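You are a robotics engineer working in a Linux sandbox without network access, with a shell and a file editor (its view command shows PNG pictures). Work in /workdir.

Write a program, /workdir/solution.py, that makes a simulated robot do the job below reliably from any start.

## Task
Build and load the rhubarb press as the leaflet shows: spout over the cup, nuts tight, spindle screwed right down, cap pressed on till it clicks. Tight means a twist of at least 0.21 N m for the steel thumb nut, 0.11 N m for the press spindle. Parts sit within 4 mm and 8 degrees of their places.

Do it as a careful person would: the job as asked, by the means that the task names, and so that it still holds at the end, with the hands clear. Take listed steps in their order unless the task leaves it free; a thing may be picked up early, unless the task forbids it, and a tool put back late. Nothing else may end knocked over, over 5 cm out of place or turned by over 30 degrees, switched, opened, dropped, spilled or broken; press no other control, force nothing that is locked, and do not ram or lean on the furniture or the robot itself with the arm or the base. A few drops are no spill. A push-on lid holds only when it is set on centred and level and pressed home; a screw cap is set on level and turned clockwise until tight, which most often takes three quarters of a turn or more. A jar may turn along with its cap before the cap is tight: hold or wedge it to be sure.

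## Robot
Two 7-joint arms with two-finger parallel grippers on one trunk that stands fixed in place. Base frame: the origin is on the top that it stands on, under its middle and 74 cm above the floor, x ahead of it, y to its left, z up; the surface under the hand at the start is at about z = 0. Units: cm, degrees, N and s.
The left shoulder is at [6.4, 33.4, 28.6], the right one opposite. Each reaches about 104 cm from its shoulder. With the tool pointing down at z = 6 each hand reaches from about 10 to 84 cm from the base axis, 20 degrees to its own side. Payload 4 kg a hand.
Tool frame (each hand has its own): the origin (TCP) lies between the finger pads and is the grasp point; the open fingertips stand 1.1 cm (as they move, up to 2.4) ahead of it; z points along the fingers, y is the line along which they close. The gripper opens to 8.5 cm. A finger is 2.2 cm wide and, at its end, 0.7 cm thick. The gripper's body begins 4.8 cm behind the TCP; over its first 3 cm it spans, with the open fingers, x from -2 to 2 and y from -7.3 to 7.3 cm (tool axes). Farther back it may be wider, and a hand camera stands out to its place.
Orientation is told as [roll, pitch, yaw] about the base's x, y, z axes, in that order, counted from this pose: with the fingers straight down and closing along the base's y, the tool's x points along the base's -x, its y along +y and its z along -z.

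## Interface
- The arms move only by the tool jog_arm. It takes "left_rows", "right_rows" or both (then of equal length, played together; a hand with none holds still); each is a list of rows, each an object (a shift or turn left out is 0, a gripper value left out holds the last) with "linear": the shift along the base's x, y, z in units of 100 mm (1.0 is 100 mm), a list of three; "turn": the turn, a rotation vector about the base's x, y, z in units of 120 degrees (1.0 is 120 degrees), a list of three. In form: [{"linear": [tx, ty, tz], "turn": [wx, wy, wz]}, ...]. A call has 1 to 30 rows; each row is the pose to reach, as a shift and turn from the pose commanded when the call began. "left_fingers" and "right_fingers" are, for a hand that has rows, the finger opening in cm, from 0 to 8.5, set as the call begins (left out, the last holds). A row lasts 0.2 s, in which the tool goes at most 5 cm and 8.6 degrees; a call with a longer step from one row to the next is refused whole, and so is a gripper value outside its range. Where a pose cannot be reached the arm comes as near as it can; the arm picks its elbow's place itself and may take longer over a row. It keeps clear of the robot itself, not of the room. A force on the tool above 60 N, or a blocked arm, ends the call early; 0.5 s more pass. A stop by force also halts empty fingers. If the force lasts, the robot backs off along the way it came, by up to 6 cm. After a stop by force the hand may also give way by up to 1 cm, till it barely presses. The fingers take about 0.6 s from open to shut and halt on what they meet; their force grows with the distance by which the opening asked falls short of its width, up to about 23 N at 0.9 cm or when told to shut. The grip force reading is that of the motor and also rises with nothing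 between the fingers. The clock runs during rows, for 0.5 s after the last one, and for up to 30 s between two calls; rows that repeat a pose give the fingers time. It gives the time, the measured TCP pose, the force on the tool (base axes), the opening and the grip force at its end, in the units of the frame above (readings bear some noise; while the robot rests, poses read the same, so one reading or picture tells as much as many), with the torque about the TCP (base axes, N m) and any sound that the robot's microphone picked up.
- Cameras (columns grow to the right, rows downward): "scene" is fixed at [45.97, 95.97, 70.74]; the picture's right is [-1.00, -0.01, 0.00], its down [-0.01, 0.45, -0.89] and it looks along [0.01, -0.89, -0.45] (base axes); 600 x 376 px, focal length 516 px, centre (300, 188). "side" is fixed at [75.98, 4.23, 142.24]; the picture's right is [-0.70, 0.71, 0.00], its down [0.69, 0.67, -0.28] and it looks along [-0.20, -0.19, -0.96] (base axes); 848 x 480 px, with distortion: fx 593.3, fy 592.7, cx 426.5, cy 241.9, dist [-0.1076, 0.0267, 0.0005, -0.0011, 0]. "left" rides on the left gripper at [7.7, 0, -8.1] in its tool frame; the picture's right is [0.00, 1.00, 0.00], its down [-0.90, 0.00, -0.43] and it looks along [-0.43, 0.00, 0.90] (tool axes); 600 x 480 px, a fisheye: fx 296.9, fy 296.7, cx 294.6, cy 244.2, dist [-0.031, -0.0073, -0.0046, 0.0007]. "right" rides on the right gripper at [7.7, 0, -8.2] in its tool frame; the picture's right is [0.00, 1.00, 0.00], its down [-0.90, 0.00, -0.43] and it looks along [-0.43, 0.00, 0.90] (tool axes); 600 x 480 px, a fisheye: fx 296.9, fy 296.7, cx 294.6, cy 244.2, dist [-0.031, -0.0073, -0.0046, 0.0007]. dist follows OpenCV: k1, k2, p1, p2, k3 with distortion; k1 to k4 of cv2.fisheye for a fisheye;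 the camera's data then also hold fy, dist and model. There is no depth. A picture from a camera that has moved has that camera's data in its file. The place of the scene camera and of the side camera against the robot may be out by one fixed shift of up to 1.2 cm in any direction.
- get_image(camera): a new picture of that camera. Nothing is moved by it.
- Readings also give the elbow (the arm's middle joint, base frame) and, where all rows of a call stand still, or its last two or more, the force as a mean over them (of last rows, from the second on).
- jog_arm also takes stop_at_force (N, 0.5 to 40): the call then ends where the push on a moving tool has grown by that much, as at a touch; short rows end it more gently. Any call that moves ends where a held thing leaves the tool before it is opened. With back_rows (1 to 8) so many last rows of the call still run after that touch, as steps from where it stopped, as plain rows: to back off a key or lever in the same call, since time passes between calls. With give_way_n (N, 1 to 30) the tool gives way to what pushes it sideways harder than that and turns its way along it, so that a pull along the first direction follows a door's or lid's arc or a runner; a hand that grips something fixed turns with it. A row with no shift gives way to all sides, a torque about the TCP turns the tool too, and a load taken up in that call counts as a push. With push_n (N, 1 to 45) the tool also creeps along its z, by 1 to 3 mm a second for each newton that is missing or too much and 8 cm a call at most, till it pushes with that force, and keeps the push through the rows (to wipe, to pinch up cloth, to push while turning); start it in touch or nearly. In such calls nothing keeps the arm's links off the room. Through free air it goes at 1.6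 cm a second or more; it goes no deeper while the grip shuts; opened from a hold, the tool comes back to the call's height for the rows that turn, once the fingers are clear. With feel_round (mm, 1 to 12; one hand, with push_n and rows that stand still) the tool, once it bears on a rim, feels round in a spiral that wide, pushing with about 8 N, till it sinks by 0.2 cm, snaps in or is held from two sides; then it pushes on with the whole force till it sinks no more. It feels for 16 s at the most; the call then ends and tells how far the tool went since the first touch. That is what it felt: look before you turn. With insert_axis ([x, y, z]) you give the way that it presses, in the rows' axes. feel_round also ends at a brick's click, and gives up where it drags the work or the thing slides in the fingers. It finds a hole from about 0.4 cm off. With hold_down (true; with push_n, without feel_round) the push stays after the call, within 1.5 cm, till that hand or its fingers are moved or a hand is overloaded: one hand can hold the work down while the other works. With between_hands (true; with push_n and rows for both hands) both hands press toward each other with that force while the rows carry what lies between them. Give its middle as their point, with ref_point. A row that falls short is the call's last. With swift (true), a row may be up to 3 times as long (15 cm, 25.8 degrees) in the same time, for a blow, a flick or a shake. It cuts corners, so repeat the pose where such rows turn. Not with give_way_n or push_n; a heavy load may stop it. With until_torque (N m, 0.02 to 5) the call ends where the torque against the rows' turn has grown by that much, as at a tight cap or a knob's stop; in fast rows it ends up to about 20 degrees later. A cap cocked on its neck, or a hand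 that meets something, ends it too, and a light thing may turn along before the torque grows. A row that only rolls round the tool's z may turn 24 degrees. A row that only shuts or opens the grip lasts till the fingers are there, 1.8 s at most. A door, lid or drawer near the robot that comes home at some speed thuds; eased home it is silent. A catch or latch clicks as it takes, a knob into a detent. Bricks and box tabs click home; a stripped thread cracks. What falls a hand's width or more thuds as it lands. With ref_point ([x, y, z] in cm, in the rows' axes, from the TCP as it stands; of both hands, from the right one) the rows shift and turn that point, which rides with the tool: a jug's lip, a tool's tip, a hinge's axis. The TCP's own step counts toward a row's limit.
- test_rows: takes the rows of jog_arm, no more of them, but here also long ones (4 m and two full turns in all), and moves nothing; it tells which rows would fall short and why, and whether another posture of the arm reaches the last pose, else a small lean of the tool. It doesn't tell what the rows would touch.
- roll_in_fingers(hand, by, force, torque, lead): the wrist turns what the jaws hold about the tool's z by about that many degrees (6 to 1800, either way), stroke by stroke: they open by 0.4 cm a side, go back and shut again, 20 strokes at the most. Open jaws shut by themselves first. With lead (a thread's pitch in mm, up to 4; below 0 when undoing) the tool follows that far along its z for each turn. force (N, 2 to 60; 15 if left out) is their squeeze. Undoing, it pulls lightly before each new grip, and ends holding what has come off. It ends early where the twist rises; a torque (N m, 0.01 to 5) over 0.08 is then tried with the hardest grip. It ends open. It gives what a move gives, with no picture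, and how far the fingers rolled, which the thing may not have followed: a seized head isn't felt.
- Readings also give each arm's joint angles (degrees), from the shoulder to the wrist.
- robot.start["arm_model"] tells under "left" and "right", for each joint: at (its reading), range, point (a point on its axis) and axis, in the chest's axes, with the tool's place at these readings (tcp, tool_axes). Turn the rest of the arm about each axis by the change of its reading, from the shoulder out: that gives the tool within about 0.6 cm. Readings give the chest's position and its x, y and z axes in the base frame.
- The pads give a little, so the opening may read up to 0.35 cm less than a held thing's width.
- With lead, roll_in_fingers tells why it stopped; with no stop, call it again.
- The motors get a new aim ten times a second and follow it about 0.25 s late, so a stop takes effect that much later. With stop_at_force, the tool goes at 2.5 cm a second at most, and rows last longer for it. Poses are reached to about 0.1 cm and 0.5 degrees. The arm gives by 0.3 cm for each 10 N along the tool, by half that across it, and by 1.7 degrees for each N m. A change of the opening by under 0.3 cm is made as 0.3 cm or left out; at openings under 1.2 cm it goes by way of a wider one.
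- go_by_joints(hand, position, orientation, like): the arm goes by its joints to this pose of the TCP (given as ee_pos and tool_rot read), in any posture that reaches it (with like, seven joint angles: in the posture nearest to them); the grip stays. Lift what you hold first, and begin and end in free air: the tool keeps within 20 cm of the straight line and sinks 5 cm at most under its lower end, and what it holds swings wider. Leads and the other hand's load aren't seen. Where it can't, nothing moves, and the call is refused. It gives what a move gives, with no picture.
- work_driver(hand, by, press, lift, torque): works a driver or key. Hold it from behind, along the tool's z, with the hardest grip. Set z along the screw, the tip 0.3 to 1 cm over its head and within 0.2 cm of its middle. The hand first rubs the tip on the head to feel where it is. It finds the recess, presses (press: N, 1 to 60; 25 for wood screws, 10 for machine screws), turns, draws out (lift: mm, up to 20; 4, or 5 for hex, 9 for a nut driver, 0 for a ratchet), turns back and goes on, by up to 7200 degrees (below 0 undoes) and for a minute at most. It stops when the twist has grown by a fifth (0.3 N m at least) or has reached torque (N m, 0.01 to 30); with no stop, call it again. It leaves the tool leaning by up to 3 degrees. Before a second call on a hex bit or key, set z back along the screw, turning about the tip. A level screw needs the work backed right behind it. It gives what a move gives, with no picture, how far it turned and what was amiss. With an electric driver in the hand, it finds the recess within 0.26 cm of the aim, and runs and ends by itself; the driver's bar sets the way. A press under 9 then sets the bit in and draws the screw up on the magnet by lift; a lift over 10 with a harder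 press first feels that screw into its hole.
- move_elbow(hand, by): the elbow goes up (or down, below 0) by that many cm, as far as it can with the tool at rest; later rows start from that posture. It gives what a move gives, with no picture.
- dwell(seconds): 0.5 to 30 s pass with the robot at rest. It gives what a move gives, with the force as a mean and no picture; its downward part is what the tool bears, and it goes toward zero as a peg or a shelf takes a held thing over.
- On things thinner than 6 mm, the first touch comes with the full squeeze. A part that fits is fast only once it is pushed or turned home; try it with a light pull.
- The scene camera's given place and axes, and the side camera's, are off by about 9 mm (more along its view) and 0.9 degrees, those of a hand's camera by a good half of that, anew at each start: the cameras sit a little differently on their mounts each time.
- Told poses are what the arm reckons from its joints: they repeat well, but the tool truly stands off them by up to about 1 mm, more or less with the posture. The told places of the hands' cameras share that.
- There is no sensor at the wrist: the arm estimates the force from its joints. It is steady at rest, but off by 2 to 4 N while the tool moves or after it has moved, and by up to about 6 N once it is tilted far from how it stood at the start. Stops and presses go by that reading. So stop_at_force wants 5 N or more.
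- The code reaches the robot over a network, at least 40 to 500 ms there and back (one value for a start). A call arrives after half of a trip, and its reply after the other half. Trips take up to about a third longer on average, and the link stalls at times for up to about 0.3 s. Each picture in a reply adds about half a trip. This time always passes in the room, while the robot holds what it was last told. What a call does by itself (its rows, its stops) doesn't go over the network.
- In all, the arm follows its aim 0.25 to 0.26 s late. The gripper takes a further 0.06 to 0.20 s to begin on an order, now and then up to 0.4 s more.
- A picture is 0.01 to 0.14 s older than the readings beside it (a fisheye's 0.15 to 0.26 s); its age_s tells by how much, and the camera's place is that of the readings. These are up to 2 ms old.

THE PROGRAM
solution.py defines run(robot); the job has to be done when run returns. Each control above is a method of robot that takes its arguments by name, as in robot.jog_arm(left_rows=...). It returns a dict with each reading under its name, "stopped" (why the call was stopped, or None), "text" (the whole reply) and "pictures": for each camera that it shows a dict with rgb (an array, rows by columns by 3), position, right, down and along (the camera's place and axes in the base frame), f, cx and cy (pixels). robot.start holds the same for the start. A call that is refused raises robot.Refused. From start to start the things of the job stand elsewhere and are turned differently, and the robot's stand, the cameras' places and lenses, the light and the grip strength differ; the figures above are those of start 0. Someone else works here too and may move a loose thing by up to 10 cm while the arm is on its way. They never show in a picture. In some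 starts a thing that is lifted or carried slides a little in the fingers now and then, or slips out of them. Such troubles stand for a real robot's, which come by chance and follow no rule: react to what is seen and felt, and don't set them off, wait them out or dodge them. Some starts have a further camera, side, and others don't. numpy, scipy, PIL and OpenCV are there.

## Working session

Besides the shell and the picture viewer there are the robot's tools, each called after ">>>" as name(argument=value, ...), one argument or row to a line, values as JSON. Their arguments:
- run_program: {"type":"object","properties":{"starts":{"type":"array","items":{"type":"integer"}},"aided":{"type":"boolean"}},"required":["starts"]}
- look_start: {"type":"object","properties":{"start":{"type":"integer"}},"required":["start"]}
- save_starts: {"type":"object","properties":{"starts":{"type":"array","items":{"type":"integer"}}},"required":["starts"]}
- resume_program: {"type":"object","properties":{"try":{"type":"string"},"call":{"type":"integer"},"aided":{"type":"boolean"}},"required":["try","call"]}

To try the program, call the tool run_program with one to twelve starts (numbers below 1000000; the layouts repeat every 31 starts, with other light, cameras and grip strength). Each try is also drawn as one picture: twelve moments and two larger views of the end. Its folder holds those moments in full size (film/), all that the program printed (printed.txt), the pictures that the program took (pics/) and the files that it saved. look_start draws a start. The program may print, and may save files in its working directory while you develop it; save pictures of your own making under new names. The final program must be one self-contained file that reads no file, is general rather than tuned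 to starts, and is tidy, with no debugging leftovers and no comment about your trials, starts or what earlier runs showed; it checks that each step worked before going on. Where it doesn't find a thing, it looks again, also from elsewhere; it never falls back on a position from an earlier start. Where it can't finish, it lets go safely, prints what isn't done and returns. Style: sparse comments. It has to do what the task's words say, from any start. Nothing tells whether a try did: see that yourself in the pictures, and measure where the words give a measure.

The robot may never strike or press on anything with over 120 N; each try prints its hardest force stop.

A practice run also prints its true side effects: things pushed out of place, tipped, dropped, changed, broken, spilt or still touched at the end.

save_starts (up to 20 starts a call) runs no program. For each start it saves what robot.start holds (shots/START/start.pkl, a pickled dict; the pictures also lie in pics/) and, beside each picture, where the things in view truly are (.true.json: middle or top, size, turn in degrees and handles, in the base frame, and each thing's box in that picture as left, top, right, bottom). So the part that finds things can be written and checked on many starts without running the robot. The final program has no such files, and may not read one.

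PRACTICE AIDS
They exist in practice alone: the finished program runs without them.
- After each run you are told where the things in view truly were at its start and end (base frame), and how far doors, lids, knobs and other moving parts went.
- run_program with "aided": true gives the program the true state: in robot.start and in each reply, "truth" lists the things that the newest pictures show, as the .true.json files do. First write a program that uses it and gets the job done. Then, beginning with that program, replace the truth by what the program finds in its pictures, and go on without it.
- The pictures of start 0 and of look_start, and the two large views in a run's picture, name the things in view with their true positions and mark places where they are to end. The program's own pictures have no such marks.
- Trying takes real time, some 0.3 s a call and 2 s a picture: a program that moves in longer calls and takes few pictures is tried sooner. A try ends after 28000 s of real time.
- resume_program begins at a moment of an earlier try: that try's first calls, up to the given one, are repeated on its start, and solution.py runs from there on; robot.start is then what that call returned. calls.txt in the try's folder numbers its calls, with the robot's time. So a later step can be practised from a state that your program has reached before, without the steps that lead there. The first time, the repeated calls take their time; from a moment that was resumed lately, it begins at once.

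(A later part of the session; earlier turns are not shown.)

```bash
cd /workdir && cat src/f_find.py src/g_world.py
```

```text
# ---------------------------------------------------------------- finding things

def ring(r, z, n=12):
    a = np.arange(n) * 2 * math.pi / n
    return np.c_[r * np.cos(a), r * np.sin(a), np.full(n, z)]


def spots(xs, ys, zs):
    return np.array(list(itertools.product(xs, ys, zs)), float)


LYING = frame((0, 0, 0.57), rot("y", 77.4))
LYING[0, 3] = -4.7

# For each thing: the turns to try, and patches of its surface with their tones.
LOOKS = {
    "base": (range(0, 360, 4), [("red", np.vstack([ring(4, BED_Z, 6), spots([-8.5, 8.5], [-4, 4.5], [1]), spots([-2, 2], [-11.5], [1])]))]),
    "leaflet": (range(0, 360, 2), [("bench", spots([-19, -10, 0, 10, 19], [-1.5], [0])),
                                   ("thing", apply(LEAFLET_LEAN, spots([-20, -10, 0, 10, 20], [1.2, 5.6], [0]))),
                                   ("bench", spots([-22.5, 22.5], [0, 1], [0]))]),
    "cup": ([0], [("grey", ring(2.55, 3.6)), ("thing", ring(1.5, 3.6)), ("bench", ring(3.7, 3.6))]),
    "strainer": ([0], [("brass", ring(2.6, 2.5)), ("thing", ring(0.9, 2)), ("bench", ring(3.8, 2.5))]),
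    "pan": (range(0, 360, 5), [("grey", np.vstack([ring(4.6, 2, 8), ring(1.5, 2, 3)])), ("bench", ring(6.5, 2)),
                               ("thing", spots([-0.5, 0.5], [-6.3, -7.0, -7.7], [1.5]))]),
    "basket": (range(0, 22, 3), [("pine", ring(4.0, 5.8, 16)), ("bench", ring(5.4, 5.8))]),
    "bag": (range(0, 90, 6), [("pink", np.vstack([ring(2.0, 1.5, 8), ring(0.8, 1.5, 3)])), ("bench", ring(3.9, 1.5))]),
    "disc": ([0], [("pale", np.vstack([ring(2.4, 1, 8), ring(1.0, 1, 4)])), ("bench", ring(3.7, 1))]),
    "plate": ([0], [("walnut", ring(2.9, 1)), ("grey", ring(0.7, 2.8, 6)), ("bench", ring(4.4, 1))]),
    "beam": (range(0, 180, 2), [("red", spots([-9.3, -6, -2, 2, 6, 9.3], [-0.9, 0.9], [1.8])),
                                ("bench", np.vstack([spots([-8, 0, 8], [-2.7, 2.7], [1.8]), spots([-11, 11], [0], [1.8])]))]),
    "nut": ([0], [("grey", ring(0.95, 1.6, 8)), ("bench", ring(2.2, 1.6))]),
    "spindle": (range(0, 360, 6), [("brass", apply(LYING, spots([-1.0], [-0.6, 0, 0.6], [4.6, 5.0]))),
                                   ("thing", apply(LYING, spots([-0.3], [0], [0.7, 1.4, 2.1, 2.8, 6.3]))),
                                   ("bench", apply(LYING, spots([0], [-1.6, 1.6], [0.5, 2.0, 7.3])))]),
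    "handle": (range(0, 180, 3), [("black", spots([-4.5, -2, 2, 4.5], [-0.5, 0.5], [1.3])),
                                  ("bench", np.vstack([spots([-4, 0, 4], [-2, 2], [1.3]), spots([-6.2, 6.2], [0], [1.3])]))]),
    "cap": ([0], [("red", ring(0.6, 1.5, 6)), ("bench", ring(1.9, 1.5))]),
    "holder": (range(0, 90, 5), [("walnut", spots([-1.7, 1.7], [-1.7, 1.7], [4.5])), ("bench", ring(4.0, 4.5))]),
}


class Chart:
    """The bench from above, in layers of height, as several views show it."""

    def __init__(self, world, views, centre, half, step, skip=()):
        self.world, self.views, self.step, self.skip = world, views, step, skip
        axis = np.arange(-half, half, step)
        self.cells = np.dstack([*np.meshgrid(axis + centre[0], axis + centre[1]), np.zeros((len(axis),) * 2)])
        self.layers = {}

    def sights(self, z):
        """For each view, the pixels of a layer's cells and how much they tell."""
        if z not in self.layers:
            points, self.layers[z] = self.cells + UP * z, []
            for view in self.views:
                pixels = view.project(points)
                seen = view.inside(pixels)
                seen[seen] = ~self.world.hidden(view, points[seen], self.skip, grow=0.3)
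                weight = seen * (view.pose[2, 3] - z) ** 2 * 2500 ** 2 / ((points - view.pose[:3, 3]) ** 2 @ np.ones(3)) ** 3
                self.layers[z].append((view, np.float32(pixels), np.float32(weight)))
        return self.layers[z]

    def layer(self, z, tone):
        """Likeness to a tone, or for None the edges as complex numbers of twice their angle."""
        if (z, tone) not in self.layers:
            total, weights = (0.003 if tone else 0), 0.01
            for view, pixels, weight in self.sights(z):
                if tone:
                    value = likeness(view.sample(pixels, view.tones), tone)
                else:
                    image = view.sample(pixels, view.soft)
                    dx, dy = (cv2.Sobel(image, -1, *d) / (8 * view.level) for d in ((1, 0), (0, 1)))
                    xx, yy, xy = (cv2.GaussianBlur(v.sum(-1), (0, 0), 0.6) for v in (dx * dx, dy * dy, dx * dy))
                    value = (yy - xx - 2j * xy) / (xx + yy + 0.05 ** 2)
                total, weights = total + weight * value, weights + weight
            self.layers[z, tone] = (total / weights).ravel()
        return self.layers[z, tone]

    def gather(self, seeds, points, tone):
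        offsets = np.round(points[:, :2] / self.step).astype(int) @ [1, len(self.cells)]
        return np.array([self.layer(round(2 * z) / 2, tone).take(seeds + offset, mode="clip") for offset, z in zip(offsets, points[:, 2])])

    def bench(self):
        """Cells that show bare bench, and cells within its outline."""
        bare = self.layer(0, "bench").reshape(self.cells.shape[:2]) > 0.5
        labels = ndimage.label(ndimage.binary_opening(bare, iterations=3))[0]
        sizes = np.bincount(labels.ravel())[1:]
        top = np.zeros(bare.shape, np.uint8)
        if len(sizes):
            cv2.fillConvexPoly(top, cv2.convexHull(np.argwhere(labels == 1 + sizes.argmax())[:, ::-1]), 1)
        return bare & (top > 0), top > 0

    def search(self, kind, allowed=None, most=6):
        """The likeliest resting poses of a kind of thing, as (score, pose)."""
        turns, patches = LOOKS[kind]
        rest = LYING if kind == "spindle" else np.eye(4)
        edges = SHAPES[kind].edges_from(apply(inv(rest), UP * 200))
        points, ways = apply(rest, edges[:, :3]), edges[:, 3:] @ rest[:3, :3].T
        plain = (points[:, 2] < 6.2) & (np.abs(ways[:, 2]) < 0.92) & ((kind != "spindle") | (edges[:, 5] > 0.9))
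        points, ways = points[plain], unit(ways[plain, :2]) @ [1, 1j]
        best, yaws = np.zeros(self.cells.shape[:2]), np.zeros(self.cells.shape[:2])
        for yaw in turns:
            R, seeds, score = rot("z", yaw).T, np.arange(best.size) if allowed is None else np.flatnonzero(allowed), 1.0
            for tone, patch in patches:
                share = self.gather(seeds, patch @ R, tone).mean(0)
                score = score * (np.minimum(0.3 + share, 1) if tone == "bench" else share)
                seeds, score = seeds[score > 0.25], score[score > 0.25]
            if len(seeds):
                turned = np.conj(ways * np.exp(1j * math.radians(yaw)))[:, None] ** 2
                score = score * (self.gather(seeds, points @ R, None) * turned).real.mean(0)
                better = score > best.flat[seeds]
                best.flat[seeds[better]], yaws.flat[seeds[better]] = score[better], yaw
        peaks = np.flatnonzero((best > 0.03) & (best == ndimage.maximum_filter(best, int(3 / self.step))))
        peaks = peaks[np.argsort(-best.flat[peaks])][:most]
        return [(best.flat[i], flat(*self.cells.reshape(-1, 3)[i], yaws.flat[i]) @ rest) for i in peaks]


def fit_resting(world, name, pose, views, reaches=(4, 3, 2, 1.5)):
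    """Pose of a thing that rests where it should, and how well the pictures bear it out."""
    def moved(x):
        return shifted(frame(pose[:3, 3], Rotation.from_rotvec(x[3:6]).as_matrix() @ pose[:3, :3]), x[:3])

    def lying(x):
        return moved(x) @ flat(0, 0, 4.1) @ twist([0, 0, 0, 0, x[6], 0]) @ flat(0, 0, -4.1)

    place = lying if lean_of(pose) > 45 else moved
    turn = 0.1 if len(LOOKS[kind_of(name)][0]) > 1 else 0
    sights = [Sight(v, SHAPES[kind_of(name)], lambda x, v=v: inv(v.pose) @ place(x), functools.partial(world.hidden, skip=[name]))
              for v in views]
    fit = Fit(sights, [1, 1, 0, 0, 0, turn, 0.15 * (place is lying)], reaches)
    return place(fit.x), fit


def calibrate(world, views, camera, mount, rolled=()):
    """The hand camera's true seat, and the base's pose, from views of the base and of the fingers.

    The rolled views differ by the last joint alone, so they share the arm's error."""
    base, shape = world.poses["base"], SHAPES["base"]
    hidden = functools.partial(world.hidden, skip=["base"])
    sights = []
    for view in views:
        sight = Sight(view, shape, lambda x, v=view: inv(v.pose) @ base @ twist(x), hidden)
        sight.match(np.zeros(6), 1)
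        if sight.share > 0.3:
            fit = Fit([sight], [1, 1, 0.6, 0.012, 0.012, 0.05], (10, 8, 6, 4, 3, 2, 1.5))
            sights += [sight] if fit.support > 0.5 else []
    if not sights:
        return None
    for i, sight in enumerate(sights):
        sight.where = lambda x, v=sight.view, i=i: inv(v.told @ mount @ twist(x[:6]) @ twist(x[12 + 6 * i:18 + 6 * i])) @ base @ twist(x[6:12])
    spread = [0.6] * 3 + [0.008] * 3 + [2, 2, 0, 0, 0, 0.1]
    for sight in sights:
        spread += [0.004, 0.004, 0.004, 0, 0, 0] if sight.view in rolled else [0.05, 0.05, 0.1, 0.001, 0.001, 0.001]
    x = Fit(sights, spread, (30, 10, 4, 2), matched=True).x
    still = copy.copy(views[-1])
    still.light = np.mean([v.light for v in views if v.gap == still.gap], 0)
    fingers = Sight(still, finger_shape(still.gap), lambda dx: inv(camera @ mount @ twist(x[:6] + dx)))
    starts = [[*d, 0, 0, 0] for d in itertools.product((-0.2, 0, 0.2), (-0.3, -0.15, 0, 0.15, 0.3), (-0.4, 0, 0.4))]
    tries = [Fit([fingers], [1, 1, 1, 0, 0, 0.01], (3, 2, 1.5), start) for start in starts]
    fingers.match(max(tries, key=lambda fit: fit.support).x, 1.5)
    fingers.where = lambda x: inv(camera @ mount @ twist(x[:6]))
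    fit = Fit(sights + [fingers], spread, (10, 4, 2, 1.5), x, matched=True)
    return mount @ twist(fit.x[:6]), base @ twist(fit.x[6:12])


NAMES = "leaflet beam pan basket disc plate strainer bag1 bag2 cup holder handle spindle nut1 nut2 cap".split()
LEAST = {"basket": 0.1, "spindle": 0.06, "handle": 0.12, "cap": 0.13, "holder": 0.1}


def footprint(name, pose):
    return cv2.convexHull(np.float32(apply(pose, SHAPES[kind_of(name)].cloud)[:, :2]))


def crowded(world, name, pose):
    """Whether the middle of a thing at this pose lies on another's ground."""
    middle = tuple(apply(pose, SHAPES[kind_of(name)].middle)[:2])
    return any(cv2.pointPolygonTest(footprint(other, at), middle, True) > -0.3 for other, at in world.poses.items() if other != name)


def find(world, chart, name, allowed=None):
    """The best resting pose for a thing in a chart that no other thing takes, or None."""
    kind, found = kind_of(name), []
    if kind == "spindle" and "holder" in world.poses:
        upright = world.poses["holder"] @ flat(0, 0, 0.4)
        pose, fit = fit_resting(world, name, upright, chart.views, (3, 2, 1.5))
        if tone_share(world, chart.views, name, apply(upright, ring(1.1, 5.5)), "brass") > 0.4:
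            return pose
    for score, pose in chart.search(kind, allowed):
        if score > LEAST.get(kind, 0.2) and not crowded(world, name, pose):
            pose, fit = fit_resting(world, name, pose, chart.views)
            if fit.support > 0.4 and score * fit.support > LEAST.get(kind, 0.2) and not (kind == "nut" and is_brass(world, chart.views, name, pose)):
                found.append((score * fit.support, pose))
    return max(found, key=lambda f: f[0])[1] if found else None


def tone_share(world, views, name, points, tone, also=()):
    """How much of what the views show of these points has that tone."""
    shares = []
    for view in views:
        pixels = view.project(points)
        seen = view.inside(pixels) & ~world.hidden(view, points, [name], also)
        shares += list(likeness(view.sample(pixels, view.tones), tone)[seen])
    return sum(shares) / (len(shares) + 0.5)


def is_brass(world, views, name, pose):
    """A glare can make a brass nut look white, but not from every side."""
    return any(tone_share(world, [v], name, apply(pose, ring(r, 1.6)), "brass") > 0.2 for v in views for r in (0.9, 1.45))


def red_places(world, views):
    """Places where the base may stand, the likeliest first: broad red patches with bench around."""
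    chart = Chart(world, views, (45, 0), 80, 1.0)
    red, bench = (chart.layer(z, tone).reshape(chart.cells.shape[:2]) for z, tone in ((3, "red"), (0, "bench")))
    score = ndimage.gaussian_filter(red, 5) * ndimage.gaussian_filter(bench, 14)
    peaks = np.flatnonzero((score > 0.01) & (score == ndimage.maximum_filter(score, 25)))
    return [chart.cells.reshape(-1, 3)[i] for i in peaks[np.argsort(-score.flat[peaks])]]


# ---------------------------------------------------------------- the room and paths through it

TALLEST, GRAIN = 27.0, 0.75


def kind_of(name):
    return name.rstrip("0123456789")


class World:
    """Where things are, and how much room there is among them."""

    def __init__(self):
        self.poses = {}
        self.fixtures = [Shape([tube(4.8, 0, 6), box(8.5, 3.8, 4, 14, x=-2.5), box(5, 2.3, 12, 100, x=-3)])]
        self.parked, self.built = {}, []
        self.gaps, self.corner = None, None
        self.free = np.zeros((0, 4))

    def put(self, name, pose):
        """Notes where a thing is; what is built on the base goes along with it."""
        for rider in self.built if name == "base" else ():
            self.poses[rider] = pose @ inv(self.poses["base"]) @ self.poses[rider]
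        self.poses[name] = pose

    def clutter(self, points):
        """Distance to whatever is not part of the job."""
        if self.gaps is None:
            return points[..., 2] - TALLEST
        x, y, z = np.moveaxis((points - self.corner) / GRAIN, -1, 0)
        return ndimage.map_coordinates(self.gaps, [y, x, z], order=1, mode="nearest")

    def things(self, skip=()):
        return [(SHAPES[kind_of(name)], pose) for name, pose in self.poses.items() if name not in skip]

    def clearance(self, points, radii, skip=(), sunk=0.0, most=4.0):
        """Least distance to anything, for each row of balls."""
        room = np.minimum(points[..., 2] + sunk, most + radii)
        room = np.minimum(room, self.clutter(points))
        for shape, pose in self.things(skip) + [(shape, np.eye(4)) for shape in [*self.fixtures, *self.parked.values()]]:
            near = np.linalg.norm(points - apply(pose, shape.middle), axis=-1) < shape.reach + most + radii
            if near.any():
                local = apply(inv(pose), points[near])
                room[near] = np.minimum(room[near], shape.distance(local))
        return (room - radii).min(-1)

    def hidden(self, view, points, skip=(), also=(), grow=0.08):
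        """Which points the fingers or other things hide from a view."""
        eye, hidden = view.pose[:3, 3], np.zeros(len(points), bool)
        rays = unit(points - eye)
        fingers = [] if view.tool is None else [(finger_shape(view.gap), view.tool)]
        for shape, pose in [*self.things(skip), *fingers, *also]:
            toward = apply(pose, shape.middle) - eye
            near = toward @ toward - (rays @ toward) ** 2 < (shape.reach + 2 * grow) ** 2
            if near.any():
                back = inv(pose)
                hidden[near] |= shape.hides(apply(back, eye), apply(back, points[near] - 3 * grow * rays[near]), grow)
        return hidden


def carry(poses, points):
    return np.einsum("nij,mj->nmi", poses[:, :3, :3], points) + poses[:, None, :3, 3]


def link_clearance(arm, world, q, balls):
    """Room between the arm's links and the things or its own hand."""
    tools, joints, _ = arm.chain(q)
    t = np.linspace(0, 1, 7)[None, :, None]
    upper, fore = (joints[:, i:i + 1] + t * (joints[:, i + 2:i + 3] - joints[:, i:i + 1]) for i in (1, 3))
    links = np.hstack([upper[:, 3:], fore])
    bulky = balls[balls[:, 3] > 0.8]
    own = np.linalg.norm(carry(tools, bulky[:, :3])[:, :, None] - upper[:, None, :5], axis=-1) - bulky[:, 3:] - 5.0
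    return np.minimum(world.clearance(links, np.full(links.shape[1], 5.0)), own.min((1, 2)))


def plan_path(arm, world, balls, start, goal, margin=2.0):
    """Clear ways from one posture to another, as lists of postures, the cheapest first."""
    def room(q):
        return np.minimum(world.clearance(carry(arm.chain(q)[0], balls[:, :3]), balls[:, 3]), link_clearance(arm, world, q, balls))

    known = {}

    def clear(a, b):
        key = (a.tobytes(), b.tobytes())
        if key not in known:
            ends = arm.chain([a, b])[0]
            n = 3 + int(np.abs(a - b).max() / 6 + np.linalg.norm(ends[0, :3, 3] - ends[1, :3, 3]) / 1.5)
            r = room(np.linspace(a, b, n))
            wanted = np.full(n, margin)
            for end, posture in ((0, start), (-1, goal)):
                if (a, b)[end] is posture:
                    wanted = np.minimum(wanted, r[end] - 0.1 + 0.4 * np.abs(np.linspace(0, 1, n) + end) * margin)
            known[key] = bool((r >= wanted).all())
        return known[key]

    def above(q):
        T = arm.chain(q)[0][0]
        w = T[:3, 3] - arm.wrist * T[:3, 2] - arm.shoulder
        inward = unit([w[0], w[1], 0]) * np.clip((50 - math.hypot(w[0], w[1])) / 30, -0.7, 0.7)
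        lifts = [(dz, pull) for dz in (3, 7, 12, 18, 26) for pull in (0, 1)]
        goals = np.array([shifted(T, dz * (UP + pull * inward)) for dz, pull in lifts])
        found, ok = arm.refine(np.tile(q, (len(goals), 1)), goals, np.array([1, 1, 0, 1, 1, 1, 1.0]), 15)
        ok &= (arm.slack(found) > 0.3) & (np.abs(found - q).max(1) < 70)
        return [(0, q)] + [(dz + pull, f) for (dz, pull), f, good in zip(lifts, found, ok) if good]

    for (_, a), (_, b) in sorted(itertools.product(above(start), above(goal)), key=lambda ab: ab[0][0] + ab[1][0]):
        if (a is start or clear(start, a)) and (b is goal or clear(b, goal)) and clear(a, b):
            yield [q for q in (a, b) if q is not start and q is not goal] + [goal]


def map_clutter(world, views):
    """Bounds the height of whatever else stands about, and notes where the bench is bare."""
    chart = Chart(world, views, world.poses["base"][:2, 3], 72, GRAIN)
    top = chart.bench()[1]

    def sees_bench(points):
        seen, bare = np.zeros((2, len(points)), bool)
        for view in views:
            pixels = view.project(points)
            shown = view.inside(pixels) & ~world.hidden(view, points, grow=0.5)
            seen |= shown
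            bare |= shown & (likeness(view.sample(pixels, view.tones), "bench") > 0.5)
        return seen, bare

    seen, bare = np.zeros((2, *top.shape), bool)
    seen[top], bare[top] = sees_bench(chart.cells[top])
    known = np.zeros(top.shape, np.uint8)
    for name, pose in world.poses.items():
        cv2.fillConvexPoly(known, np.int32(np.round((footprint(name, pose) - chart.cells[0, 0, :2]) / chart.step)), 1)
    known = ndimage.binary_dilation(known, iterations=2)
    for shape in world.fixtures:
        known |= shape.distance(chart.cells.reshape(-1, 3) + 5 * UP).reshape(top.shape) < 4
    other = ndimage.binary_opening(ndimage.binary_erosion(top, iterations=2) & seen & ~bare & ~known, np.ones((2, 2)))
    heights = np.interp(ndimage.distance_transform_edt(~top) * chart.step, [8, 9, 30, 31], [0, 6, 6, TALLEST])
    for z in np.arange(0.5, TALLEST, 1.5):
        heights[other] = z + 1.5
        if other.any():
            other[other] = ~sees_bench(chart.cells[other] + UP * (z + 1.5))[1]
    levels = np.arange(0, 36, chart.step)
    world.gaps = np.float32(ndimage.distance_transform_edt(heights[..., None] <= levels) * chart.step - 0.6)
    world.corner = chart.cells[0, 0]
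    room = ndimage.distance_transform_edt(top & (heights == 0) & (bare | known)) * chart.step
    world.free = np.dstack([chart.cells, room])[::4, ::4].reshape(-1, 4)
```

```bash
cd /workdir && cat src/h_hand.py src/i_plan.py src/j_eye.py
```

```text
# ---------------------------------------------------------------- one arm at work

class Trouble(Exception):
    """A step did not go as it should."""


class Hand:
    """One arm with its gripper, its camera and what it holds."""

    def __init__(self, robot, side, world, readings):
        self.robot, self.side, self.world, self.reply = robot, side, world, readings
        self.arm = Arm(robot.start, side)
        self.aim = self.pose
        self.camera = inv(self.pose) @ View(robot.start["pictures"][side]).told
        self.mount, self.calibrated = np.eye(4), False
        self.load, self.seat, self.held = None, None, None
        world.fixtures.append(Shape([tube(5.0, 0, 33, 0.0, *self.arm.shoulder[:2])]))

    def reading(self, name):
        return np.array(self.reply[f"{self.side}_{name}"])

    pose = property(lambda self: reading_frame(self.reply, self.side))
    joints = property(lambda self: self.reading("joint angles"))
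    gap = property(lambda self: float(self.reading("finger_gap")))
    force = property(lambda self: self.reading("contact_force"))

    def order(self, control, **arguments):
        self.reply.update(getattr(self.robot, control)(**arguments))
        if self.load is not None and not self.holding():
            self.aim = self.pose
            raise Trouble(f"the {self.load} slipped out of the fingers")
        return self.reply["stopped"]

    def holding(self):
        return self.load is not None and self.gap > self.held - min(0.6 * self.held, 0.7)

    def jog(self, poses, fingers=None, **options):
        rows = [{"linear": list((T[:3, 3] - self.aim[:3, 3]) / 10), "turn": list(turn_between(self.aim, T) / 120)} for T in poses]
        if fingers is not None:
            options[self.side + "_fingers"] = float(np.clip(fingers, 0, 8.5))
        stopped = self.order("jog_arm", **{self.side + "_rows": rows}, **options)
        strayed = np.linalg.norm(self.pose[:3, 3] - poses[-1][:3, 3]) > 0.5
        self.aim = self.pose if stopped or strayed or "push_n" in options or "give_way_n" in options else poses[-1]
        return stopped

    def slide(self, goal, step=2.5, **options):
        """Goes straight to a pose; tells why it stopped short, if it did."""
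        start = self.aim
        n = max(1, math.ceil(max(np.linalg.norm(goal[:3, 3] - start[:3, 3]) / step, np.linalg.norm(turn_between(start, goal)) / 6)))
        poses = [between(start, goal, (i + 1) / n) for i in range(n)]
        for first in range(0, n, 30):
            stopped = self.jog(poses[first:first + 30], **options)
            if stopped:
                return stopped
        return None

    def fingers(self, gap):
        self.jog([self.aim] * 3, gap)

    def swing(self, q, goal=None):
        """Goes by the joints to a posture, in pieces that keep the tool near their chords."""
        way = np.linspace(self.joints, q, 25)
        poses = self.arm.chain(way)[0]
        if goal is not None:
            poses[-1] = goal
        done = 0
        while done < 24:
            for end in range(24, done, -1):
                p = poses[done:end + 1, :3, 3]
                bow = np.linalg.norm(p - np.linspace(p[0], p[-1], len(p)), axis=1).max()
                if bow < 14 and p[:, 2].min() > min(p[0, 2], p[-1, 2]) - 3:
                    break
            angles = Rotation.from_matrix(poses[end, :3, :3] @ DOWN).as_euler("xyz", degrees=True)
            stopped = self.order("go_by_joints", hand=self.side, position=list(poses[end, :3, 3]), orientation=list(angles), like=list(way[end]))
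            self.aim, done = self.pose if stopped else poses[end], end
            if stopped:
                raise Trouble("stopped on the way: " + stopped)

    def balls(self, gap=None):
        balls = hand_balls(self.gap if gap is None else gap)
        if self.load is None:
            return balls
        cloud = apply(self.seat, SHAPES[kind_of(self.load)].cloud)
        return np.vstack([balls, np.c_[cloud, np.zeros(len(cloud))]])

    def travel(self, q, goal=None):
        """Takes a clear way to a posture; tells whether there was one."""
        for refusals in range(3):
            path = next(itertools.islice(plan_path(self.arm, self.world, self.balls(), self.joints, q), refusals * 3, None), None)
            if path is None:
                break
            try:
                for via in path:
                    self.swing(via, goal if via is q else None)
                return True
            except self.robot.Refused as refusal:
                note("refused", refusal, self.joints, via)
        return False

    def shift(self, goal):
        """A short move that ends more exactly than a jog does."""
        try:
            self.swing(self.arm.refine([self.joints], goal[None])[0][0], goal)
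        except self.robot.Refused:
            self.slide(goal)

    def postures(self, poses, balls):
        """A posture for each pose, and what it costs; the cost is infinite where there is none."""
        q, cost = np.zeros((len(poses), 7)), np.full(len(poses), np.inf)
        for swivel in (0, 30, -30, 60, -60):
            left = np.flatnonzero(np.isinf(cost))
            if len(left):
                q[left], slack = self.arm.solve(poses[left], swivel)
                good = (slack > 0.6) & (link_clearance(self.arm, self.world, q[left], balls) > 1.2)
                cost[left[good]] = abs(swivel) / 2 + 20 * np.maximum(1.2 - slack[good], 0)
        return q, cost

    def visit(self, poses, costs=0.0):
        """Goes to the handiest of these poses that it can; gives its index, or None."""
        poses, balls = np.array(poses), self.balls()
        q, cost = self.postures(poses, balls)
        cost += costs + 0.2 * np.abs(q - self.joints).max(1)
        cost[self.world.clearance(carry(poses, balls[:, :3]), balls[:, 3]) < 1.5] = np.inf
        for i in np.argsort(cost)[:5]:
            if np.isfinite(cost[i]) and self.travel(q[i], poses[i]):
                return i
        return None

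    def looking(self, at, yaw, pitch, distance):
        T = tool_frame((0, 0, 0), yaw, pitch)
        eye = T @ self.camera @ self.mount
        return shifted(T, at - distance * eye[:3, 2] - eye[:3, 3])

    def look(self):
        picture = self.robot.get_image(camera=self.side)["pictures"][self.side]
        return View(picture, self.mount, self.pose, round(self.gap, 2))

    def park(self):
        """Folds the arm up over its own shoulder."""
        self.slide(raised(self.aim, np.clip(44 - self.aim[2, 3], 0, 10)))
        q = self.joints
        if not self.travel(np.array([q[0], -8, 0, 40, 0, 110, q[6]])):
            raise Trouble(f"the {self.side} arm finds no way to fold up")
        joints = [*self.arm.chain(self.joints)[1][0, 1::2], self.pose[:3, 3]]
        points = np.vstack([np.linspace(a, b, 5) for a, b in zip(joints, joints[1:])])
        self.world.parked[self.side] = Shape([Solid(frame(p), (6, 6, 6), 0.0) for p in points])


# ---------------------------------------------------------------- choosing grips

ROUND = range(0, 360, 15)
PITCHES = (0, 10, -10, 20, -20, 32, -32, 45, -45, 58)
HOVER = 7.0

# For each thing: turns that leave it the same; the grip's radius from its axis, its height and
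# the least height of the fingertips; its width there, and the opening to come in with.
HOLDS = {
    "cup": (ROUND, 0, 2.3, 1.0, 5.4, 7.2),
    "strainer": (ROUND, 0, 2.25, 1.2, 5.7, 7.4),
    "pan": ([0], 5.35, 1.4, 0.5, 0.3, 2.4),
    "basket": (np.arange(16) * 22.5, 4.02, 5.2, 4.0, 0.65, 2.4),
    "bag": (range(0, 360, 90), 0, 1.0, 0.2, 5.4, 7.4),
    "disc": (ROUND, 0, 0.55, 0.1, 5.8, 7.4),
    "plate": (ROUND, 0, 2.0, 1.25, 2.8, 4.4),
    "beam": ([0, 180], 0, 1.0, 0.15, 3.4, 5.0),
    "nut": (ROUND, 0, 0.9, 0.15, 2.85, 4.5),
    "spindle": (ROUND, 0, 4.8, 4.3, 3.0, 4.5),
    "handle": ([0, 180], 0, 0.7, 0.12, 2.2, 3.8),
    "cap": (ROUND, 0, 0.9, 0.15, 2.2, 3.8),
}


def grips_for(kind, lying=False):
    """Tool poses in a thing's frame, and their pitches."""
    _, radius, height, lowest, width, _ = HOLDS[kind]
    if lying:
        grips = [(tool_frame((0, 0, height), yaw, pitch) @ flat(0, 0, 0.8 - tip_lead(width)), pitch)
                 for yaw, sign in ((0, -1), (180, 1)) for pitch in sign * np.arange(24, 100, 6)]
    else:
        grips = []
        for pitch in PITCHES:
            sine, cosine = abs(math.sin(math.radians(pitch))), math.cos(math.radians(pitch))
            depth = min((height - lowest - 0.8 * sine) / cosine, 1.6)
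            if depth > 0.1:
                for around in range(-135, 136, 15) if kind == "pan" else [90] if kind == "basket" else [0]:
                    for yaw in (0, 180) if radius else [0]:
                        tool = flat(0, 0, 0, around) @ tool_frame((0, radius, height), yaw, pitch) @ flat(0, 0, depth - tip_lead(width))
                        grips.append((tool, pitch))
    return np.array([tool for tool, _ in grips]), np.abs([pitch for _, pitch in grips])


def rate_grips(hand, name, poses, grips, rise, gap):
    """For each pose of a thing and each grip: the posture with the hand raised over it, and a cost."""
    world, kind = hand.world, kind_of(name)
    tools = (poses[:, None] @ grips[None]).reshape(-1, 4, 4)
    balls = np.vstack([hand_balls(gap), hand_balls(HOLDS[kind][4])])
    body = balls[balls[:, 3] > 0.5]
    own = np.array([(SHAPES[kind].distance(apply(grip, body[:, :3])) - body[:, 3]).min() for grip in grips])
    points = carry(tools, balls[:, :3])
    room = np.where(((points[..., 2] - balls[:, 3]).min(1) > 0.0) & np.tile(own > 0.2, len(poses)), 2.0, -1.0)
    for dz in np.linspace(0, rise, 3 + int(rise / 1.6)):
        left = room > 0.1
        room[left] = np.minimum(room[left], world.clearance(points[left] + UP * dz, balls[:, 3], [name], sunk=9, most=2))
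    q, cost = np.zeros((len(tools), 7)), np.full(len(tools), np.inf)
    left = np.flatnonzero(room > 0.1)
    if len(left):
        low, price = hand.postures(tools[left], balls)
        lifted = tools[left]
        lifted[:, 2, 3] += rise
        q[left], reached = hand.arm.refine(low, lifted)
        cost[left] = np.where(reached & (hand.arm.slack(q[left]) > 0.4), price + 60 * np.maximum(1 - room[left], 0) ** 2, np.inf)
    return q.reshape(len(poses), len(grips), 7), cost.reshape(len(poses), len(grips))


def turned(pose, turns):
    return np.array([pose @ flat(0, 0, 0, turn) for turn in turns])


def parting(kind):
    """The opening at which a thing is let go."""
    return HOLDS[kind][4] + 0.9
# ---------------------------------------------------------------- looking about

class Scout:
    """Moves a hand's camera about and keeps the world up to date."""

    def __init__(self, robot):
        self.robot, self.world = robot, World()
        readings = dict(robot.start)
        self.hands = [Hand(robot, side, self.world, readings) for side in ("left", "right")]
        self.hand = self.main = None

    def use(self, hand):
        if hand is not self.hand:
            for other in self.hands:
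                if other is not hand and other.side not in self.world.parked:
                    other.park()
            self.world.parked.pop(hand.side, None)
            self.hand = hand

    def look_at(self, place, distance=43.0, avoid=()):
        """A view from above a place with the camera turned away from the yaws to avoid, or None."""
        hand = self.hand
        ways = [(yaw, pitch, distance + more) for yaw in ROUND for pitch in (25, 10, -8) for more in (0, 6)
                if all(abs(wrap(yaw - other)) >= 80 for other in avoid)]
        costs = np.array([25 - pitch + 3 * (far - distance) for _, pitch, far in ways])
        return None if hand.visit([hand.looking(place, *way) for way in ways], costs) is None else hand.look()

    def look_round(self, place, count, distance=43.0):
        views = []
        for _ in range(count):
            view = self.look_at(place, distance, [heading(-v.pose[:3, 1]) for v in views])
            views += [] if view is None else [view]
        return views

    def roll_round(self):
        """Views of the base from close above, between which only the wrist rolls."""
        hand, views = self.hand, []
        above = self.world.poses["base"][:3, 3] + 24 * UP
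        if hand.visit([tool_frame(above, yaw) for yaw in ROUND]) is not None:
            q = hand.joints
            for roll in np.array([120, 0, -120]) * math.copysign(1, q[6]):
                if hand.travel(np.r_[q[:6], roll]):
                    views.append(hand.look())
        return views

    def calibrate(self, views, rolled=()):
        hand, views = self.hand, [*views, *rolled]
        result = calibrate(self.world, views, hand.camera, hand.mount, rolled)
        note("calibrated", len(views), result and np.r_[result[0][:3, 3], Rotation.from_matrix(result[0][:3, :3]).as_rotvec()], result and result[1][:3, 3])
        if result is None:
            return False
        hand.mount, base = result
        hand.calibrated = True
        self.world.put("base", base)
        for view in views:
            view.pose = view.told @ hand.mount
        return True

    def find_base(self):
        """Finds the base, and calibrates the nearer arm's camera on it; gives the views taken."""
        world, start = self.world, self.robot.start
        views = [View(picture, tool=reading_frame(start, name) if name in ("left", "right") else None, gap=8.5)
                 for name, picture in start["pictures"].items()]
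        places = red_places(world, views)[:3] + [np.array([x, y, 0.0]) for y in (-40, 40, 0) for x in (45, 70)]
        for _ in range(10):
            place = places.pop(0) if places else None
            if place is None:
                break
            self.use(min(self.hands, key=lambda hand: np.linalg.norm(hand.arm.shoulder - place)))
            world.poses.clear()
            views = self.look_round(place, 1)
            found = Chart(world, views, place, 30, 0.4).search("base") if views else []
            if found and found[0][0] > 0.25:
                world.poses["base"] = found[0][1]
                for _ in range(2):
                    view = self.look_at(found[0][1][:3, 3], avoid=[heading(-v.pose[:3, 1]) for v in views])
                    views += [] if view is None else [view]
                if len(views) > 1 and self.calibrate(views):
                    return views
                places.insert(0, found[0][1][:3, 3])
        raise Trouble("the press base is not to be found")

    def survey(self):
        """Finds every part, looking more closely wherever one is, or may be, far from all views."""
        world = self.world
        views = self.find_base()
        self.main = self.hand
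        base, tried = world.poses["base"], [world.poses["base"][:3, 3]]
        for rounds_left in range(5, -1, -1):
            world.poses = {"base": base}
            chart = Chart(world, views, base[:2, 3], 62, 0.3)
            top = chart.bench()[1]
            for name in NAMES:
                pose = find(world, chart, name, ndimage.binary_dilation(top, iterations=10))
                if pose is not None:
                    world.poses[name] = pose
            missing = [name for name in NAMES if name not in world.poses and name != "leaflet"]
            wanted = np.array([pose[:3, 3] for name, pose in world.poses.items() if name != "leaflet"]) * [1, 1, 0]
            wanted = wanted[distances(wanted, tried).min(1) > 19]
            if missing and not len(wanted):
                wanted = chart.cells[::20, ::20][ndimage.binary_erosion(top, iterations=30)[::20, ::20]]
                wanted = wanted[(distances(wanted, tried).min(1) > 17) & ~world.hidden(views[0], wanted)]
            note("survey", len(views), "missing", missing, "wanted", len(wanted))
            if not len(wanted) or not rounds_left:
                break
            for _ in range(3):
                if len(wanted):
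                    near = distances(wanted, wanted) < 17
                    group = near[np.argmax(near.sum(1) - 0.1 * distances(wanted, tried[:1])[:, 0])]
                    tried.append(wanted[group].mean(0))
                    views += self.look_round(tried[-1], 1, 41)
                    wanted = wanted[~group]
        map_clutter(world, views)
        self.calibrate(views[:3], self.roll_round())
        return views

    def check(self, name, views):
        """Whether a loose thing still stands where it was; None where the views can't tell."""
        pose, fit = fit_resting(self.world, name, self.world.poses[name], views, (8, 5, 3, 2, 1.5))
        if max(sight.share for sight in fit.sights) < 0.3:
            return None
        note("check", name, fit.support, pose[:2, 3] - self.world.poses[name][:2, 3])
        if fit.support > 0.4:
            self.world.put(name, pose)
        return fit.support > 0.4

    def search(self, name, place, views=()):
        """Looks for a thing that is not where it was, in ever wider circles."""
        world, views = self.world, list(views)
        skip = [name, *world.built] if name == "base" else [name]
        for count, distance, half in ((0, 0, 12), (1, 32, 16), (2, 36, 24), (3, 46, 45)):
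            views += self.look_round(place * [1, 1, 0], count, distance)
            pose = find(world, Chart(world, views, place, half, 0.25, skip), name) if views else None
            note("search", name, len(views), pose is not None and pose[:2, 3] - place[:2])
            if pose is not None:
                world.put(name, pose)
                return
        raise Trouble(f"the {name} is not to be found")
```

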